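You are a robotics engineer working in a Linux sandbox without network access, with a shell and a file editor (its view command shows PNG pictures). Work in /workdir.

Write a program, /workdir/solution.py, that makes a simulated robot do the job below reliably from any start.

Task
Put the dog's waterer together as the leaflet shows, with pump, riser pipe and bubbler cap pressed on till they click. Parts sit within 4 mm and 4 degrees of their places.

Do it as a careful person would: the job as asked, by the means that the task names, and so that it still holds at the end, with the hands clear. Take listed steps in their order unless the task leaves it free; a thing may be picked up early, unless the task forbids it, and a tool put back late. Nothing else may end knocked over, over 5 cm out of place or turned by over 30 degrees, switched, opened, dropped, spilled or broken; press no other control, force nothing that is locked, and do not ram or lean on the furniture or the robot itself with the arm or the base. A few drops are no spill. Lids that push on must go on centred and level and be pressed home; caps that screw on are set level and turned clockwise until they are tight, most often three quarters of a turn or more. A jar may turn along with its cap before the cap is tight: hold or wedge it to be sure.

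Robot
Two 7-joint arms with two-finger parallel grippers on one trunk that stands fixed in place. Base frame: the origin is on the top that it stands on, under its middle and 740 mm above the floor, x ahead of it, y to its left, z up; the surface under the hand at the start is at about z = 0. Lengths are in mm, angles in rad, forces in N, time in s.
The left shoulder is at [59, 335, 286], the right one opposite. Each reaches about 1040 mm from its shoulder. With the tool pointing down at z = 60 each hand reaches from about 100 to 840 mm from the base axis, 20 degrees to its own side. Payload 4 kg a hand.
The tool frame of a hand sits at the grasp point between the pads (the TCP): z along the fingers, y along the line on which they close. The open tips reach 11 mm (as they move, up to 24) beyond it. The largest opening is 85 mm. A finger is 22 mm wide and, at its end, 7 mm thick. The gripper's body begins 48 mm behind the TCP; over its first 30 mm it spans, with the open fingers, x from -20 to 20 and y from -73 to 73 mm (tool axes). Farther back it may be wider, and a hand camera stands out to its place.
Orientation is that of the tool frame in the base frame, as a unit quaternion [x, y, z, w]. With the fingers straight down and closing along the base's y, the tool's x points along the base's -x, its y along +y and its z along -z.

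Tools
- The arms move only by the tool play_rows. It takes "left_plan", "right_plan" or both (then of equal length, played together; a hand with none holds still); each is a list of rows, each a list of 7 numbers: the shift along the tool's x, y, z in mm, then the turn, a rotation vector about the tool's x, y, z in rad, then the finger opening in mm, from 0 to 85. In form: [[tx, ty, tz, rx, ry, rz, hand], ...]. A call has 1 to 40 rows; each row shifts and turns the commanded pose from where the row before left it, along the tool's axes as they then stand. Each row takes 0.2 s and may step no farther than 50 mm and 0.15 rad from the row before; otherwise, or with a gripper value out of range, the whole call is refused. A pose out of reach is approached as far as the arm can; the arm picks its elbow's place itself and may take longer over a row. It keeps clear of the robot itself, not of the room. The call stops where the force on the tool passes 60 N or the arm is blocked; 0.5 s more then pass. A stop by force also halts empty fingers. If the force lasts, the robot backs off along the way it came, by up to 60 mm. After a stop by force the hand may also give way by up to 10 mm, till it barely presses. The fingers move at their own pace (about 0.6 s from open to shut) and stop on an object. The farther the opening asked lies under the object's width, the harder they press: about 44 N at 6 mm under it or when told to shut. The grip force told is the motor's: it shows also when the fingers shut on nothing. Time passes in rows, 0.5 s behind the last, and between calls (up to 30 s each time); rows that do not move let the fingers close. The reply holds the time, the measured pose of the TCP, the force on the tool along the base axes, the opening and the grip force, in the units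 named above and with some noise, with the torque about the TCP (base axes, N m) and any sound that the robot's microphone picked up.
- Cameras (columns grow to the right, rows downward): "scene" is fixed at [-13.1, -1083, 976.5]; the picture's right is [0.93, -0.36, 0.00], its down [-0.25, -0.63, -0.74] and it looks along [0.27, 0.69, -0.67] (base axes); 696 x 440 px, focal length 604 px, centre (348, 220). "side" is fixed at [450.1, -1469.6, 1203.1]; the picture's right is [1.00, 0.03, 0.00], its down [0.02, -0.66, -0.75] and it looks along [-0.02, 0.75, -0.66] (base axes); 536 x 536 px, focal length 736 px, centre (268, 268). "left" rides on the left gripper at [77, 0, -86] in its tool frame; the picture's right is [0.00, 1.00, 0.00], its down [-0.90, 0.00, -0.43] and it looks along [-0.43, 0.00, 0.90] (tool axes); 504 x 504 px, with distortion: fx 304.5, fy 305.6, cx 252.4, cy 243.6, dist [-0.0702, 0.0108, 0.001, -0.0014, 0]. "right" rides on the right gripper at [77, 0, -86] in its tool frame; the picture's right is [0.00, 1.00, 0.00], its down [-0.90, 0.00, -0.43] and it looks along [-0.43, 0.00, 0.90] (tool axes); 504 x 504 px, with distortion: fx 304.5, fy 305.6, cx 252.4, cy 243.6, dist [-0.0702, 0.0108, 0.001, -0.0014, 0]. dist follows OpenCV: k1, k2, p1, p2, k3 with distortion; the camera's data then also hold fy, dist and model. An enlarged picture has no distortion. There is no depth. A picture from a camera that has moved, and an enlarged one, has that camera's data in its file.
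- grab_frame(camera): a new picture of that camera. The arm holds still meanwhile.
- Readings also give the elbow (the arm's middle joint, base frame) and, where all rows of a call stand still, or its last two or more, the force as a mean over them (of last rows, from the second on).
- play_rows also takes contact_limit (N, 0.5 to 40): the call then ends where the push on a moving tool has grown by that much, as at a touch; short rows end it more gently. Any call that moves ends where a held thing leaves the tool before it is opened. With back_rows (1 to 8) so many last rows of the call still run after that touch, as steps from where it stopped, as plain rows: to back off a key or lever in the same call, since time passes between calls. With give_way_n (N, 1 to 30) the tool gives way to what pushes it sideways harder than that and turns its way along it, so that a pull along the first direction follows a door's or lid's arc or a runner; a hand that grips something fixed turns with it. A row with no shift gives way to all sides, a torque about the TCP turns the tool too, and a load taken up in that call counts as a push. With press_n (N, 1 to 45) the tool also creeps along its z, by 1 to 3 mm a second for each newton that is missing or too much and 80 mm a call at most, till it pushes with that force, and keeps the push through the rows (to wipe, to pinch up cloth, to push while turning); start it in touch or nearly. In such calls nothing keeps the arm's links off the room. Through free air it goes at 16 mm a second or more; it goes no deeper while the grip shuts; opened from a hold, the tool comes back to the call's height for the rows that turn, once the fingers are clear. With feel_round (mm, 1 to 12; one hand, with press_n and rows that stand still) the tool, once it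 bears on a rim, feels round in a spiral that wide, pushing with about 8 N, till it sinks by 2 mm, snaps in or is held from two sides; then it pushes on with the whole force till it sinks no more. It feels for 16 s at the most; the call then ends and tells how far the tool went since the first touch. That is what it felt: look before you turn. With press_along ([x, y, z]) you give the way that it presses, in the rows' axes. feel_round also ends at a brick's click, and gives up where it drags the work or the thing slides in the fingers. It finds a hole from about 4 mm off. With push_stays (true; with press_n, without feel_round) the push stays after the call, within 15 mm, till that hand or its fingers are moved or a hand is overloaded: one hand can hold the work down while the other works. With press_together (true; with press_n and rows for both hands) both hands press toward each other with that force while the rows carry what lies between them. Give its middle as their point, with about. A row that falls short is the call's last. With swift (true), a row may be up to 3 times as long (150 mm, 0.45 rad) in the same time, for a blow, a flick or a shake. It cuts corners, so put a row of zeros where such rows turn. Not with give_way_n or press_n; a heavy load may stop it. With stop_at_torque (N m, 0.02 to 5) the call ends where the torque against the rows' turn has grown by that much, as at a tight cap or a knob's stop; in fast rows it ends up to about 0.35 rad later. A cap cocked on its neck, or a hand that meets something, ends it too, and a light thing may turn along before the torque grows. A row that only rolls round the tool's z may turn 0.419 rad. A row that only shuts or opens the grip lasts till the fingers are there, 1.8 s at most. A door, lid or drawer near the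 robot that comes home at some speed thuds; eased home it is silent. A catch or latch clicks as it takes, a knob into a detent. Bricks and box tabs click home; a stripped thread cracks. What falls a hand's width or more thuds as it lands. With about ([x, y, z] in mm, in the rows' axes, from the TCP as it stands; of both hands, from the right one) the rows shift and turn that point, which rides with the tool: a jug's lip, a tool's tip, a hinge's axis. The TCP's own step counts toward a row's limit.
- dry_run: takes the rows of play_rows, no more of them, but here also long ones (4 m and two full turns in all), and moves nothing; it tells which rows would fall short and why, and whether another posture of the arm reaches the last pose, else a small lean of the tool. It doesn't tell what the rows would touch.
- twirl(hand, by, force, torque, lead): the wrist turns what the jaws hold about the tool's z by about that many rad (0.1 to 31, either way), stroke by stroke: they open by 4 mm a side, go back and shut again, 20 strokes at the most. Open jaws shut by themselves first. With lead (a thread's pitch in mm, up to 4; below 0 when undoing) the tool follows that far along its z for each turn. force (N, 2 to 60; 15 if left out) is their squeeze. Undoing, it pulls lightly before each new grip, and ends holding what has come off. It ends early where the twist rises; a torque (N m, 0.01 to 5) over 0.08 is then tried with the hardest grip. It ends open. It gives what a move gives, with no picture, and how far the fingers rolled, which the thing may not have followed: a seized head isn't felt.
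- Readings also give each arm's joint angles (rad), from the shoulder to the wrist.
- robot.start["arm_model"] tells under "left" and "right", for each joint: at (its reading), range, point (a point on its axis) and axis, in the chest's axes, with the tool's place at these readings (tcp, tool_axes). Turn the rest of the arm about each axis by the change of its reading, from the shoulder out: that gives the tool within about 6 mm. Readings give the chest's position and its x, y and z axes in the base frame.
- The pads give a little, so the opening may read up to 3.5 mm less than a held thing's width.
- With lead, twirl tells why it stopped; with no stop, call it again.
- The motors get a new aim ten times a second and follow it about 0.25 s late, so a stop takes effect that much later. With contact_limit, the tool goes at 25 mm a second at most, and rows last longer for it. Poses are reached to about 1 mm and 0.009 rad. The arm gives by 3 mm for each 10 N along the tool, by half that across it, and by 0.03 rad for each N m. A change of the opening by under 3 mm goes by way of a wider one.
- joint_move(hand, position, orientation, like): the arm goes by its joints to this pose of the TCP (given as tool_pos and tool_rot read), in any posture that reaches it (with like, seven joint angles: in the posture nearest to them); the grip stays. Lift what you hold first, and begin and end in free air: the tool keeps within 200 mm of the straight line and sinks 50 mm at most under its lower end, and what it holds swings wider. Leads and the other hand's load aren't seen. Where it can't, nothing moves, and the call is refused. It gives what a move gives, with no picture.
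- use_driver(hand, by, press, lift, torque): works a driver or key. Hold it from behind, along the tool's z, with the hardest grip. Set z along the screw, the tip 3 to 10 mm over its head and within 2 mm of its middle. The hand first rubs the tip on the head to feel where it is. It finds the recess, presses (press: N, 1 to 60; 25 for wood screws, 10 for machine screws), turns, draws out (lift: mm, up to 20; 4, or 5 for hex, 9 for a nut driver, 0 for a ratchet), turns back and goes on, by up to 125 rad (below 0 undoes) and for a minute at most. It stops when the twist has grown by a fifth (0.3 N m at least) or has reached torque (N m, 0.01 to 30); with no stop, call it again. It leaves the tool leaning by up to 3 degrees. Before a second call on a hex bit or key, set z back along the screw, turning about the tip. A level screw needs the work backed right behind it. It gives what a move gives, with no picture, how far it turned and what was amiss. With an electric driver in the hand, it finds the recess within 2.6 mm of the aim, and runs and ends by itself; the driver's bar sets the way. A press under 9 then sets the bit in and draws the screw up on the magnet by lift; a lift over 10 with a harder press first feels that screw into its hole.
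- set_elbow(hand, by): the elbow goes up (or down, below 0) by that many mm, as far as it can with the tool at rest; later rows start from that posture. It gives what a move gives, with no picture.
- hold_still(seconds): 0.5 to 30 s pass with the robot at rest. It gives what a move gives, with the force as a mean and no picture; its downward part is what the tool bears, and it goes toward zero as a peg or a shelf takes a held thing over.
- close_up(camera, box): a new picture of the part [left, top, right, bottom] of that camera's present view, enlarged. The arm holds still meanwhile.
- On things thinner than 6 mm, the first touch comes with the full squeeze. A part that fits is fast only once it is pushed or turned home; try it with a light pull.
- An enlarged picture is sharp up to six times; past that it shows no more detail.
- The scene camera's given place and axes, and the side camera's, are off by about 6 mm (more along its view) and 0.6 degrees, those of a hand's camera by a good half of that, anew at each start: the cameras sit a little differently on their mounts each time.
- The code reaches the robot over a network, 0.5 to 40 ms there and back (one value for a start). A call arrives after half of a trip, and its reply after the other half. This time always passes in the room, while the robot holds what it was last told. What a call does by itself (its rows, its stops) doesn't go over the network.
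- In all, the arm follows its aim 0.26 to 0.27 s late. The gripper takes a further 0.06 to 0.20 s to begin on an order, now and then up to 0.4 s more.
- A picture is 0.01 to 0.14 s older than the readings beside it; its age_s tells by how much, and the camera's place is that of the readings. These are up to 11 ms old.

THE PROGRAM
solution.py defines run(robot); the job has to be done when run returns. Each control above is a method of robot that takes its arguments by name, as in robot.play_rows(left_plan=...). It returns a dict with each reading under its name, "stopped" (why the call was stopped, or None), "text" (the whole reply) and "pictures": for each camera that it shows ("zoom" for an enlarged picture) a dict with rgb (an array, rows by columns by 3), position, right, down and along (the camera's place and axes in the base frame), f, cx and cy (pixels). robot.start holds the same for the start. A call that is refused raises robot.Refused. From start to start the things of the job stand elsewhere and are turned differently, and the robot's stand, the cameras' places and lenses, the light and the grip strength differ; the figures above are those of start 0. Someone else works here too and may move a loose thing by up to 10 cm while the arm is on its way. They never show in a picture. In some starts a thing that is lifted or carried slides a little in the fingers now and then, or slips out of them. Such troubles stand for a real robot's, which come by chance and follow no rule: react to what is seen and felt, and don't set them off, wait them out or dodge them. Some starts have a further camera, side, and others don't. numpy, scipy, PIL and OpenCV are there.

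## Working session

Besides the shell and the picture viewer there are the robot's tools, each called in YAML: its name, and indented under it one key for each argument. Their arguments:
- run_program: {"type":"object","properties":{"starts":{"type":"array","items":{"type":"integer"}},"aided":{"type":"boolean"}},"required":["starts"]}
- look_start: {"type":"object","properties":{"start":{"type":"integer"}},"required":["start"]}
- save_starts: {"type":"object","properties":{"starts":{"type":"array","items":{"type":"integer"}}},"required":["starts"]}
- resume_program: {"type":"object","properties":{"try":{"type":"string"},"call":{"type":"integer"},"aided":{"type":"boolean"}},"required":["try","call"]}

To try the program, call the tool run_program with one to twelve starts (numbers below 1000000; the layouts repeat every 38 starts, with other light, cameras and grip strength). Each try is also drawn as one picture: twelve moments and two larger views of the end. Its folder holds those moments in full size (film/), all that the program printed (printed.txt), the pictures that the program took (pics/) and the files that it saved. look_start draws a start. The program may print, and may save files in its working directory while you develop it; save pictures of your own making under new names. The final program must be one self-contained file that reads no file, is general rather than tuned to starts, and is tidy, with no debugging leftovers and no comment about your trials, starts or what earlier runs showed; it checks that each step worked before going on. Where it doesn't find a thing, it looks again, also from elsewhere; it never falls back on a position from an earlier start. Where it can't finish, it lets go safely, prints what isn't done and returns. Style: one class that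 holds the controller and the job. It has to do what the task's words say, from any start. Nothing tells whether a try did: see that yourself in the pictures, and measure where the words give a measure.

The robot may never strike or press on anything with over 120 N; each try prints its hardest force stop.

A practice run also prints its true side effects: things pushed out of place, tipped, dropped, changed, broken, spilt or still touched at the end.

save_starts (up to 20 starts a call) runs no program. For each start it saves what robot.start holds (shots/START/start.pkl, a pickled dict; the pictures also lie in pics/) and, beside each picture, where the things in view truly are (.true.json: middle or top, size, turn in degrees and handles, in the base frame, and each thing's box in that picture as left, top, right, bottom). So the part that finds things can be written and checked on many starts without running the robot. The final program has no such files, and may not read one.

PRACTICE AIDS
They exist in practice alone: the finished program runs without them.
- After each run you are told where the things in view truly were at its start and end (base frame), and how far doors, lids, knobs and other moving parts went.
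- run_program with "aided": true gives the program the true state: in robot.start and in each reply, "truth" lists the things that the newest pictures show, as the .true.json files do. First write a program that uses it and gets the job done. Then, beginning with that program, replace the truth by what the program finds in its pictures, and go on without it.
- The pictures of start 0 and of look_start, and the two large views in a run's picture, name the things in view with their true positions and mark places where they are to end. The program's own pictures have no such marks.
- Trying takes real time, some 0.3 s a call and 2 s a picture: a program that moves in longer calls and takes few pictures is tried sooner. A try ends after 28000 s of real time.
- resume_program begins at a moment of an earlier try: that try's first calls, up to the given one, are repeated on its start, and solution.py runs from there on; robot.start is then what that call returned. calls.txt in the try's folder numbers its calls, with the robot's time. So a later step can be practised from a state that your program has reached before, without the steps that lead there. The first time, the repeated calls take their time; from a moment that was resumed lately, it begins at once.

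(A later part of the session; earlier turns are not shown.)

View /workdir/runs/037_start304/film.png

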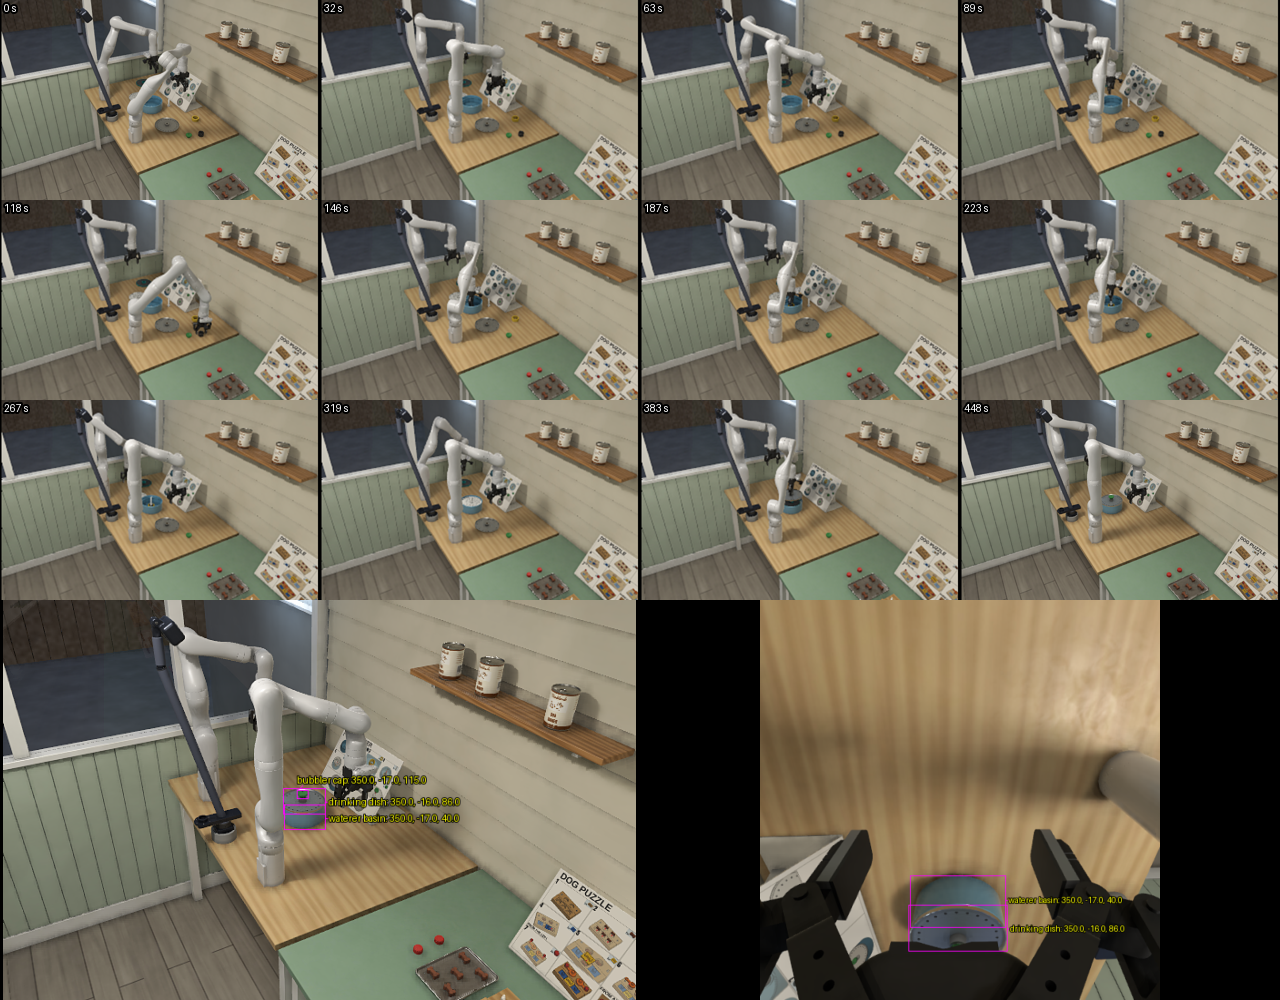

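run_program:
  starts: [314,315,316,317,318,319,320,321,322,323,324,325]

```text
start 314: the program ran to its end; ended at 386 s after 253 calls; force stops 0; side effects: none; picture: runs/038_start314/film.png
truly, at the start (base frame, mm): waterer basin middle [367.0, -133.0, 40.0], turned -111.0 degrees; foam ring middle [428.0, -554.0, 12.0], turned -53.0 degrees; filter tray middle [165.0, 138.0, 10.0], turned -14.0 degrees; carbon filter middle [396.0, 182.0, 9.0], turned -104.0 degrees; drinking dish middle [264.0, -380.0, 12.0], turned 2.0 degrees; waterer pump middle [525.0, -333.0, 21.0], turned -113.0 degrees; riser pipe middle [546.0, -578.0, 38.0], turned 138.0 degrees; bubbler cap middle [514.0, -468.0, 13.0], turned -158.0 degrees; dog waterer leaflet middle [665.0, -78.0, 133.0], turned -89.0 degrees
truly, at the end (base frame, mm): waterer basin middle [367.0, -133.0, 40.0], turned -111.0 degrees; foam ring middle [367.0, -133.0, 25.0], turned 8.0 degrees; filter tray middle [368.0, -134.0, 68.0], turned -14.0 degrees; carbon filter middle [368.0, -135.0, 70.0], turned -132.0 degrees; drinking dish middle [367.0, -133.0, 86.0], turned 52.0 degrees; waterer pump middle [367.0, -133.0, 29.0], turned -81.0 degrees; riser pipe middle [367.0, -133.0, 76.0], turned -163.0 degrees; bubbler cap middle [367.0, -133.0, 115.0], turned -109.0 degrees
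The waterer is put together.

start 315: the program ran to its end; ended at 404 s after 259 calls; force stops 0; side effects: none; picture: runs/038_start315/film.png
truly, at the start (base frame, mm): waterer basin middle [216.0, -122.0, 40.0], turned 81.0 degrees; foam ring middle [457.0, -516.0, 12.0], turned 50.0 degrees; filter tray middle [256.0, 113.0, 10.0], turned -98.0 degrees; carbon filter middle [404.0, 361.0, 9.0], turned 9.0 degrees; drinking dish middle [286.0, -362.0, 12.0], turned -100.0 degrees; waterer pump middle [516.0, -432.0, 21.0], turned -23.0 degrees; riser pipe middle [372.0, -213.0, 38.0], turned -99.0 degrees; bubbler cap middle [226.0, -517.0, 13.0], turned -18.0 degrees; dog waterer leaflet middle [548.0, -99.0, 133.0], turned -86.0 degrees
truly, at the end (base frame, mm): waterer basin middle [216.0, -122.0, 40.0], turned 81.0 degrees; foam ring middle [216.0, -123.0, 25.0], turned 130.0 degrees; filter tray middle [215.0, -123.0, 68.0], turned -118.0 degrees; carbon filter middle [215.0, -124.0, 70.0], turned -72.0 degrees; drinking dish middle [216.0, -122.0, 86.0], turned -39.0 degrees; waterer pump middle [216.0, -122.0, 29.0], turned 47.0 degrees; riser pipe middle [216.0, -122.0, 76.0], turned -70.0 degrees; bubbler cap middle [216.0, -122.0, 115.0], turned 82.0 degrees; dog waterer leaflet middle [548.0, -99.0, 133.0], turned -86.0 degrees
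The waterer is put together.

start 316: the program ran to its end; ended at 393 s after 263 calls; force stops 0; side effects: none; picture: runs/038_start316/film.png
truly, at the start (base frame, mm): waterer basin middle [335.0, -133.0, 40.0], turned -92.0 degrees; foam ring middle [289.0, -592.0, 12.0], turned -177.0 degrees; filter tray middle [340.0, 103.0, 10.0], turned -23.0 degrees; carbon filter middle [448.0, 339.0, 9.0], turned -114.0 degrees; drinking dish middle [356.0, -391.0, 12.0], turned -97.0 degrees; waterer pump middle [523.0, -327.0, 21.0], turned -65.0 degrees; riser pipe middle [503.0, -113.0, 38.0], turned -152.0 degrees; bubbler cap middle [601.0, -424.0, 13.0], turned -106.0 degrees; dog waterer leaflet middle [674.0, -60.0, 133.0], turned -90.0 degrees
truly, at the end (base frame, mm): waterer basin middle [335.0, -133.0, 40.0], turned -92.0 degrees; foam ring middle [335.0, -132.0, 25.0], turned -98.0 degrees; filter tray middle [336.0, -133.0, 68.0], turned -43.0 degrees; carbon filter middle [335.0, -133.0, 70.0], turned -174.0 degrees; drinking dish middle [335.0, -133.0, 86.0], turned -57.0 degrees; waterer pump middle [335.0, -133.0, 29.0], turned -24.0 degrees; riser pipe middle [335.0, -133.0, 76.0], turned -142.0 degrees; bubbler cap middle [335.0, -133.0, 115.0], turned -56.0 degrees
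The dish: it is not where it was seen.
The waterer is put together.

start 317: the program ran to its end; ended at 458 s after 300 calls; force stops 0; side effects: none; picture: runs/038_start317/film.png
truly, at the start (base frame, mm): waterer basin middle [337.0, -64.0, 40.0], turned 3.0 degrees; foam ring middle [60.0, -428.0, 12.0], turned 156.0 degrees; filter tray middle [200.0, 178.0, 10.0], turned -87.0 degrees; carbon filter middle [408.0, 357.0, 9.0], turned 8.0 degrees; drinking dish middle [266.0, -309.0, 12.0], turned -101.0 degrees; waterer pump middle [307.0, -511.0, 21.0], turned -143.0 degrees; riser pipe middle [552.0, -272.0, 38.0], turned -44.0 degrees; bubbler cap middle [435.0, -323.0, 13.0], turned 43.0 degrees; dog waterer leaflet middle [623.0, -10.0, 133.0], turned -89.0 degrees
truly, at the end (base frame, mm): waterer basin middle [337.0, -64.0, 40.0], turned 3.0 degrees; filter tray middle [338.0, -65.0, 68.0], turned -73.0 degrees; carbon filter middle [338.0, -65.0, 70.0], turned -53.0 degrees; drinking dish middle [336.0, -64.0, 86.0], turned -61.0 degrees; waterer pump middle [337.0, -64.0, 29.0], turned -63.0 degrees; riser pipe middle [337.0, -64.0, 76.0], turned 8.0 degrees; bubbler cap middle [337.0, -64.0, 115.0], turned 83.0 degrees
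The tray: it is not between the fingers.
The waterer is put together.

start 318: the program ran to its end; ended at 513 s after 350 calls; force stops 0; side effects: none; picture: runs/038_start318/film.png
truly, at the start (base frame, mm): waterer basin middle [259.0, 5.0, 40.0], turned -90.0 degrees; foam ring middle [421.0, -213.0, 12.0], turned 37.0 degrees; filter tray middle [246.0, 267.0, 10.0], turned -171.0 degrees; carbon filter middle [310.0, 484.0, 9.0], turned -95.0 degrees; drinking dish middle [222.0, -225.0, 12.0], turned -93.0 degrees; waterer pump middle [295.0, -420.0, 21.0], turned 17.0 degrees; riser pipe middle [394.0, -47.0, 38.0], turned 87.0 degrees; bubbler cap middle [534.0, -238.0, 13.0], turned 179.0 degrees; dog waterer leaflet middle [558.0, 160.0, 133.0], turned -89.0 degrees
truly, at the end (base frame, mm): waterer basin middle [259.0, 5.0, 40.0], turned -90.0 degrees; foam ring middle [258.0, 5.0, 25.0], turned 77.0 degrees; filter tray middle [258.0, 6.0, 68.0], turned 140.0 degrees; carbon filter middle [259.0, 6.0, 70.0], turned 175.0 degrees; drinking dish middle [258.0, 6.0, 86.0], turned -61.0 degrees; waterer pump middle [259.0, 5.0, 29.0], turned 95.0 degrees; riser pipe middle [259.0, 5.0, 76.0], turned 107.0 degrees; bubbler cap middle [259.0, 5.0, 115.0], turned -132.0 degrees; dog waterer leaflet middle [558.0, 160.0, 133.0], turned -89.0 degrees
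The pump: it is not where it was seen.
The pump: it is not between the fingers.
The dish: the right hand was stopped: stopped in row 9 (right hand): the held thing left the tool; the commanded pose is now the measured one.
The waterer is put together.

start 319: the program ran to its end; ended at 471 s after 313 calls; force stops 0; side effects: none; picture: runs/038_start319/film.png
truly, at the start (base frame, mm): waterer basin middle [336.0, -31.0, 40.0], turned -95.0 degrees; foam ring middle [608.0, -245.0, 12.0], turned 110.0 degrees; filter tray middle [310.0, 210.0, 10.0], turned -81.0 degrees; carbon filter middle [497.0, 431.0, 9.0], turned 164.0 degrees; drinking dish middle [357.0, -432.0, 12.0], turned 82.0 degrees; waterer pump middle [522.0, -403.0, 21.0], turned -58.0 degrees; riser pipe middle [472.0, -9.0, 38.0], turned 79.0 degrees; bubbler cap middle [515.0, -159.0, 13.0], turned 8.0 degrees; dog waterer leaflet middle [658.0, 61.0, 133.0], turned -89.0 degrees
truly, at the end (base frame, mm): waterer basin middle [337.0, -31.0, 40.0], turned -95.0 degrees; foam ring middle [337.0, -31.0, 25.0], turned 155.0 degrees; filter tray middle [337.0, -32.0, 68.0], turned -114.0 degrees; carbon filter middle [336.0, -32.0, 70.0], turned 94.0 degrees; drinking dish middle [337.0, -30.0, 86.0], turned 153.0 degrees; waterer pump middle [337.0, -31.0, 29.0], turned -6.0 degrees; riser pipe middle [337.0, -31.0, 76.0], turned 88.0 degrees; bubbler cap middle [337.0, -31.0, 115.0], turned 37.0 degrees
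The pump: it is not between the fingers.
The ring: it is not between the fingers.
The waterer is put together.

start 320: the program ran to its end; ended at 461 s after 314 calls; force stops 0; side effects: none; picture: runs/038_start320/film.png
truly, at the start (base frame, mm): waterer basin middle [215.0, -141.0, 40.0], turned -95.0 degrees; foam ring middle [430.0, -350.0, 12.0], turned 109.0 degrees; filter tray middle [192.0, 86.0, 10.0], turned -95.0 degrees; carbon filter middle [307.0, 327.0, 9.0], turned 16.0 degrees; drinking dish middle [234.0, -358.0, 12.0], turned -90.0 degrees; waterer pump middle [498.0, -564.0, 21.0], turned -81.0 degrees; riser pipe middle [395.0, -439.0, 38.0], turned -120.0 degrees; bubbler cap middle [262.0, -524.0, 13.0], turned -142.0 degrees; dog waterer leaflet middle [490.0, -55.0, 133.0], turned -100.0 degrees
truly, at the end (base frame, mm): waterer basin middle [215.0, -141.0, 40.0], turned -95.0 degrees; foam ring middle [214.0, -141.0, 25.0], turned 158.0 degrees; filter tray middle [216.0, -141.0, 68.0], turned -105.0 degrees; carbon filter middle [217.0, -140.0, 70.0], turned -61.0 degrees; drinking dish middle [214.0, -141.0, 86.0], turned -31.0 degrees; waterer pump middle [215.0, -141.0, 29.0], turned -15.0 degrees; riser pipe middle [215.0, -141.0, 76.0], turned -50.0 degrees; bubbler cap middle [215.0, -141.0, 115.0], turned -52.0 degrees; dog waterer leaflet middle [490.0, -55.0, 133.0], turned -100.0 degrees
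The pump: it is not between the fingers.
The filter: it is not between the fingers.
The waterer is put together.

start 321: the program ran to its end; ended at 372 s after 240 calls; force stops 0; side effects: none; picture: runs/038_start321/film.png
truly, at the start (base frame, mm): waterer basin middle [353.0, -130.0, 40.0], turned -77.0 degrees; foam ring middle [696.0, -415.0, 12.0], turned 106.0 degrees; filter tray middle [365.0, 117.0, 10.0], turned 110.0 degrees; carbon filter middle [362.0, 331.0, 9.0], turned -7.0 degrees; drinking dish middle [292.0, -372.0, 12.0], turned -88.0 degrees; waterer pump middle [121.0, -499.0, 21.0], turned -76.0 degrees; riser pipe middle [543.0, -196.0, 38.0], turned -157.0 degrees; bubbler cap middle [446.0, -534.0, 13.0], turned -126.0 degrees; dog waterer leaflet middle [674.0, -60.0, 133.0], turned -90.0 degrees
truly, at the end (base frame, mm): waterer basin middle [353.0, -130.0, 40.0], turned -77.0 degrees; foam ring middle [352.0, -130.0, 25.0], turned 146.0 degrees; filter tray middle [354.0, -130.0, 68.0], turned 89.0 degrees; carbon filter middle [354.0, -130.0, 70.0], turned -67.0 degrees; drinking dish middle [353.0, -128.0, 86.0], turned -48.0 degrees; waterer pump middle [353.0, -130.0, 29.0], turned 33.0 degrees; riser pipe middle [353.0, -130.0, 76.0], turned -136.0 degrees; bubbler cap middle [353.0, -130.0, 115.0], turned -66.0 degrees
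The waterer is put together.

start 322: the program ran to its end; ended at 386 s after 244 calls; force stops 0; side effects: none; picture: runs/038_start322/film.png
truly, at the start (base frame, mm): waterer basin middle [329.0, -177.0, 40.0], turned -79.0 degrees; foam ring middle [567.0, -552.0, 12.0], turned -174.0 degrees; filter tray middle [182.0, 99.0, 10.0], turned -33.0 degrees; carbon filter middle [484.0, 120.0, 9.0], turned -21.0 degrees; drinking dish middle [345.0, -434.0, 12.0], turned -110.0 degrees; waterer pump middle [341.0, -637.0, 21.0], turned 9.0 degrees; riser pipe middle [432.0, -585.0, 38.0], turned -1.0 degrees; bubbler cap middle [188.0, -645.0, 13.0], turned -127.0 degrees; dog waterer leaflet middle [598.0, -230.0, 133.0], turned -93.0 degrees
truly, at the end (base frame, mm): waterer basin middle [329.0, -177.0, 40.0], turned -79.0 degrees; foam ring middle [330.0, -177.0, 25.0], turned -123.0 degrees; filter tray middle [329.0, -177.0, 68.0], turned -33.0 degrees; carbon filter middle [330.0, -177.0, 70.0], turned -61.0 degrees; drinking dish middle [330.0, -177.0, 86.0], turned -60.0 degrees; waterer pump middle [329.0, -177.0, 29.0], turned 89.0 degrees; riser pipe middle [329.0, -177.0, 76.0], turned 59.0 degrees; bubbler cap middle [329.0, -177.0, 115.0], turned -27.0 degrees; dog waterer leaflet middle [598.0, -230.0, 133.0], turned -93.0 degrees
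The waterer is put together.

start 323: the program ran to its end; ended at 384 s after 248 calls; force stops 0; side effects: none; picture: runs/038_start323/film.png
truly, at the start (base frame, mm): waterer basin middle [304.0, -21.0, 40.0], turned -85.0 degrees; foam ring middle [493.0, -258.0, 12.0], turned -148.0 degrees; filter tray middle [377.0, 191.0, 10.0], turned -85.0 degrees; carbon filter middle [613.0, 379.0, 9.0], turned -73.0 degrees; drinking dish middle [308.0, -286.0, 12.0], turned 170.0 degrees; waterer pump middle [312.0, -508.0, 21.0], turned -157.0 degrees; riser pipe middle [494.0, -66.0, 38.0], turned -108.0 degrees; bubbler cap middle [480.0, -129.0, 13.0], turned -15.0 degrees; dog waterer leaflet middle [669.0, 1.0, 133.0], turned -88.0 degrees
truly, at the end (base frame, mm): waterer basin middle [304.0, -21.0, 40.0], turned -85.0 degrees; foam ring middle [304.0, -20.0, 25.0], turned -116.0 degrees; filter tray middle [305.0, -21.0, 68.0], turned -115.0 degrees; carbon filter middle [306.0, -21.0, 70.0], turned -137.0 degrees; drinking dish middle [304.0, -21.0, 86.0], turned -150.0 degrees; waterer pump middle [304.0, -21.0, 29.0], turned -67.0 degrees; riser pipe middle [304.0, -21.0, 76.0], turned -88.0 degrees; bubbler cap middle [304.0, -21.0, 115.0], turned 15.0 degrees
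The waterer is put together.

start 324: the program ran to its end; ended at 469 s after 322 calls; force stops 0; side effects: none; picture: runs/038_start324/film.png
truly, at the start (base frame, mm): waterer basin middle [366.0, -159.0, 40.0], turned -94.0 degrees; foam ring middle [91.0, -444.0, 12.0], turned 8.0 degrees; filter tray middle [385.0, 54.0, 10.0], turned -2.0 degrees; carbon filter middle [249.0, 291.0, 9.0], turned 119.0 degrees; drinking dish middle [286.0, -386.0, 12.0], turned -81.0 degrees; waterer pump middle [473.0, -444.0, 21.0], turned 35.0 degrees; riser pipe middle [208.0, -164.0, 38.0], turned 146.0 degrees; bubbler cap middle [293.0, -589.0, 13.0], turned 24.0 degrees; dog waterer leaflet middle [602.0, -40.0, 133.0], turned -91.0 degrees
truly, at the end (base frame, mm): waterer basin middle [366.0, -159.0, 40.0], turned -94.0 degrees; filter tray middle [366.0, -159.0, 68.0], turned -22.0 degrees; carbon filter middle [367.0, -160.0, 70.0], turned 72.0 degrees; drinking dish middle [366.0, -159.0, 86.0], turned -41.0 degrees; waterer pump middle [366.0, -159.0, 29.0], turned 76.0 degrees; riser pipe middle [366.0, -159.0, 76.0], turned 117.0 degrees; bubbler cap middle [366.0, -159.0, 115.0], turned 104.0 degrees
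The filter: it is not where it was seen.
Looking for the filter: the left arm was stopped: stopped (left hand): the arm was blocked (upper arm on something outside); the commanded pose is now the measured one.
The waterer is put together.

start 325: the program ran to its end; ended at 409 s after 282 calls; force stops 0; side effects: none; picture: runs/038_start325/film.png
truly, at the start (base frame, mm): waterer basin middle [280.0, -132.0, 40.0], turned -172.0 degrees; foam ring middle [576.0, -360.0, 12.0], turned -36.0 degrees; filter tray middle [298.0, 86.0, 10.0], turned 92.0 degrees; carbon filter middle [305.0, 319.0, 9.0], turned -175.0 degrees; drinking dish middle [227.0, -372.0, 12.0], turned -177.0 degrees; waterer pump middle [321.0, -525.0, 21.0], turned -162.0 degrees; riser pipe middle [456.0, -131.0, 38.0], turned 137.0 degrees; bubbler cap middle [378.0, -294.0, 13.0], turned -65.0 degrees; dog waterer leaflet middle [613.0, 37.0, 133.0], turned -96.0 degrees
truly, at the end (base frame, mm): waterer basin middle [280.0, -132.0, 40.0], turned -172.0 degrees; foam ring middle [281.0, -131.0, 25.0], turned 14.0 degrees; filter tray middle [281.0, -133.0, 68.0], turned 72.0 degrees; carbon filter middle [280.0, -134.0, 70.0], turned 126.0 degrees; drinking dish middle [281.0, -132.0, 86.0], turned -118.0 degrees; waterer pump middle [280.0, -132.0, 29.0], turned -82.0 degrees; riser pipe middle [280.0, -132.0, 76.0], turned 157.0 degrees; bubbler cap middle [280.0, -132.0, 115.0], turned -25.0 degrees; dog waterer leaflet middle [613.0, 37.0, 133.0], turned -96.0 degrees
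The filter: it is not between the fingers.
The waterer is put together.
```

```bash
cd /workdir; ls; ls runs | tail -30; ls runs/038_start324 runs/038_start324/film; cat runs/038_start324/printed.txt; cat runs/038_start324/calls.txt | head -250
```

```text
__pycache__
b_init.pkl
b_out.pkl
build.sh
bundle.py
col.pkl
dev_a.py
dev_b.py
dev_c.py
dev_collect.py
dev_d.py
dev_e.py
dev_f.py
devlog.py
ed.py
expo.pkl
far.out
fitshape.py
gapat.py
geo.py
good.out
kin.out
kin.py
kin2.py
lg.sh
lib.py
mkins.py
mont.py
off.py
old
pics
probe1.py
probe2.py
probe3.py
probe4.py
runs
shots
solution.py
src
st1.py
start0
summ.py
summ.txt
t1.py
t10.py
t11.py
t12.py
t13.py
t14.py
t15.py
t16.py
t17.py
t18.py
t19.py
t2.py
t20.py
t21.py
t22.py
t23.py
t24.py
t25.py
t26.py
t27.py
t28.py
t3.py
t4.py
t5.py
t6.py
t7.py
t8.py
t9.py
truth.py
v
v1.py
035_start114
035_start115
036_start106
036_start110
036_start204
036_start257
036_start274
036_start276
037_start304
037_start305
037_start306
037_start307
037_start308
037_start309
037_start310
037_start311
037_start312
037_start313
038_start314
038_start315
038_start316
038_start317
038_start318
038_start319
038_start320
038_start321
038_start322
038_start323
038_start324
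038_start325
runs/038_start324:
calls.txt
film
film.png
pics
printed.txt
solution.py

runs/038_start324/film:
00_0s.png
01_34s.png
02_66s.png
03_93s.png
04_118s.png
05_150s.png
06_176s.png
07_220s.png
08_274s.png
09_339s.png
10_398s.png
11_469s.png
The filter: it is not where it was seen.
Looking for the filter: the left arm was stopped: stopped (left hand): the arm was blocked (upper arm on something outside); the commanded pose is now the measured one.
The waterer is put together.
1 1.4 s play_rows
2 2.1 s play_rows
3 6.0 s joint_move
4 6.7 s play_rows
5 6.7 s grab_frame
6 9.5 s joint_move
7 11.2 s joint_move
8 11.9 s play_rows
9 11.9 s grab_frame
10 22.7 s joint_move
11 23.4 s play_rows
12 23.4 s grab_frame
13 34.0 s joint_move
14 36.6 s joint_move
15 37.4 s play_rows
16 37.4 s close_up
17 47.1 s joint_move
18 47.8 s play_rows
19 47.8 s close_up
20 49.3 s play_rows
21 50.1 s play_rows
22 50.1 s close_up
23 51.8 s play_rows
24 52.5 s play_rows
25 52.5 s close_up
26 56.6 s joint_move
27 65.6 s joint_move
28 66.3 s play_rows
29 66.3 s close_up
30 76.1 s joint_move
31 76.8 s play_rows
32 76.8 s close_up
33 78.3 s play_rows
34 79.1 s play_rows
35 79.1 s close_up
36 80.8 s play_rows
37 81.5 s play_rows
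38 81.5 s close_up
39 87.7 s joint_move
40 88.8 s play_rows
41 89.5 s play_rows
42 89.5 s close_up
43 90.7 s play_rows
44 93.5 s play_rows
45 94.2 s play_rows
46 94.2 s close_up
47 95.0 s play_rows
48 95.7 s play_rows
49 97.0 s play_rows
50 99.0 s play_rows
51 102.9 s play_rows
52 103.7 s play_rows
53 103.7 s grab_frame
54 104.4 s play_rows
55 104.4 s close_up
56 105.4 s play_rows
57 109.1 s play_rows
58 109.8 s play_rows
59 110.5 s play_rows
60 111.3 s play_rows
61 112.0 s play_rows
62 113.5 s play_rows
63 114.6 s play_rows
64 116.2 s play_rows
65 117.7 s play_rows
66 119.2 s play_rows
67 120.7 s play_rows
68 122.3 s play_rows
69 123.8 s play_rows
70 126.3 s play_rows
71 127.4 s play_rows
72 128.1 s play_rows
73 128.1 s close_up
74 134.3 s joint_move
75 135.4 s play_rows
76 136.2 s play_rows
77 136.2 s close_up
78 137.5 s play_rows
79 139.9 s play_rows
80 140.6 s play_rows
81 140.6 s close_up
82 141.5 s play_rows
83 142.8 s play_rows
84 144.8 s play_rows
85 145.5 s play_rows
86 145.5 s grab_frame
87 146.2 s play_rows
88 146.2 s close_up
89 150.1 s joint_move
90 151.6 s play_rows
91 154.7 s play_rows
92 156.1 s play_rows
93 158.6 s play_rows
94 159.7 s play_rows
95 165.2 s joint_move
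96 166.3 s play_rows
97 167.1 s play_rows
98 167.1 s close_up
99 168.4 s play_rows
100 170.7 s play_rows
101 171.4 s play_rows
102 171.4 s close_up
103 172.3 s play_rows
104 173.1 s play_rows
105 174.4 s play_rows
106 176.3 s play_rows
107 180.3 s play_rows
108 181.0 s play_rows
109 181.0 s grab_frame
110 181.8 s play_rows
111 181.8 s close_up
112 182.8 s play_rows
113 184.9 s play_rows
114 185.7 s play_rows
115 186.4 s play_rows
116 187.1 s play_rows
117 187.8 s play_rows
118 189.3 s play_rows
119 193.2 s play_rows
120 194.6 s play_rows
121 197.1 s play_rows
122 198.2 s play_rows
123 198.9 s play_rows
124 198.9 s close_up
125 202.7 s joint_move
126 204.0 s play_rows
127 204.7 s play_rows
128 204.7 s close_up
129 205.8 s play_rows
130 208.7 s play_rows
131 209.4 s play_rows
132 209.4 s close_up
133 210.8 s play_rows
134 212.8 s play_rows
135 215.3 s play_rows
136 216.1 s play_rows
137 216.1 s grab_frame
138 216.8 s play_rows
139 216.8 s close_up
140 217.9 s play_rows
141 220.0 s play_rows
142 220.7 s play_rows
143 221.5 s play_rows
144 223.0 s play_rows
145 224.7 s play_rows
146 226.2 s play_rows
147 227.8 s play_rows
148 229.3 s play_rows
149 230.8 s play_rows
150 232.2 s play_rows
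151 234.1 s play_rows
152 235.8 s play_rows
153 236.5 s play_rows
154 236.5 s close_up
155 239.5 s joint_move
156 241.7 s joint_move
157 243.2 s play_rows
158 244.0 s play_rows
159 244.0 s close_up
160 245.2 s play_rows
161 247.3 s play_rows
162 248.1 s play_rows
163 248.1 s close_up
164 248.9 s play_rows
165 249.6 s play_rows
166 250.9 s play_rows
167 253.3 s play_rows
168 256.5 s play_rows
169 257.2 s play_rows
170 257.2 s grab_frame
171 257.9 s play_rows
172 257.9 s close_up
173 259.6 s play_rows
174 260.7 s play_rows
175 261.4 s play_rows
176 262.1 s play_rows
177 263.6 s play_rows
178 268.8 s play_rows
179 270.3 s play_rows
180 272.2 s play_rows
181 273.5 s play_rows
182 274.3 s play_rows
183 274.3 s close_up
184 278.6 s joint_move
185 279.9 s play_rows
186 280.7 s play_rows
187 280.7 s close_up
188 282.1 s play_rows
189 284.0 s play_rows
190 284.8 s play_rows
191 284.8 s close_up
192 286.6 s play_rows
193 288.5 s play_rows
194 289.8 s play_rows
195 294.7 s joint_move
196 295.4 s play_rows
197 295.4 s grab_frame
198 297.8 s joint_move
199 302.1 s joint_move
200 302.9 s play_rows
201 302.9 s grab_frame
202 305.5 s joint_move
203 306.8 s play_rows
204 307.5 s play_rows
205 307.5 s grab_frame
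206 308.4 s play_rows
207 308.4 s close_up
208 310.1 s play_rows
209 310.8 s play_rows
210 310.8 s grab_frame
211 311.7 s play_rows
212 311.7 s close_up
213 315.4 s joint_move
214 316.8 s play_rows
215 317.5 s play_rows
216 317.5 s close_up
217 318.9 s play_rows
218 320.9 s play_rows
219 321.6 s play_rows
220 321.6 s close_up
221 322.4 s play_rows
222 323.7 s play_rows
223 326.1 s play_rows
224 326.8 s play_rows
225 326.8 s grab_frame
226 327.6 s play_rows
227 327.6 s close_up
228 331.2 s joint_move
229 332.7 s play_rows
230 335.4 s play_rows
231 336.9 s play_rows
232 339.4 s play_rows
233 340.8 s play_rows
234 346.8 s joint_move
235 347.9 s play_rows
236 348.6 s play_rows
237 348.6 s close_up
238 350.1 s play_rows
239 352.0 s play_rows
240 352.7 s play_rows
241 352.7 s close_up
242 353.5 s play_rows
243 354.3 s play_rows
244 355.6 s play_rows
245 358.0 s play_rows
246 361.5 s play_rows
247 362.2 s play_rows
248 362.2 s grab_frame
249 363.0 s play_rows
250 363.0 s close_up
```

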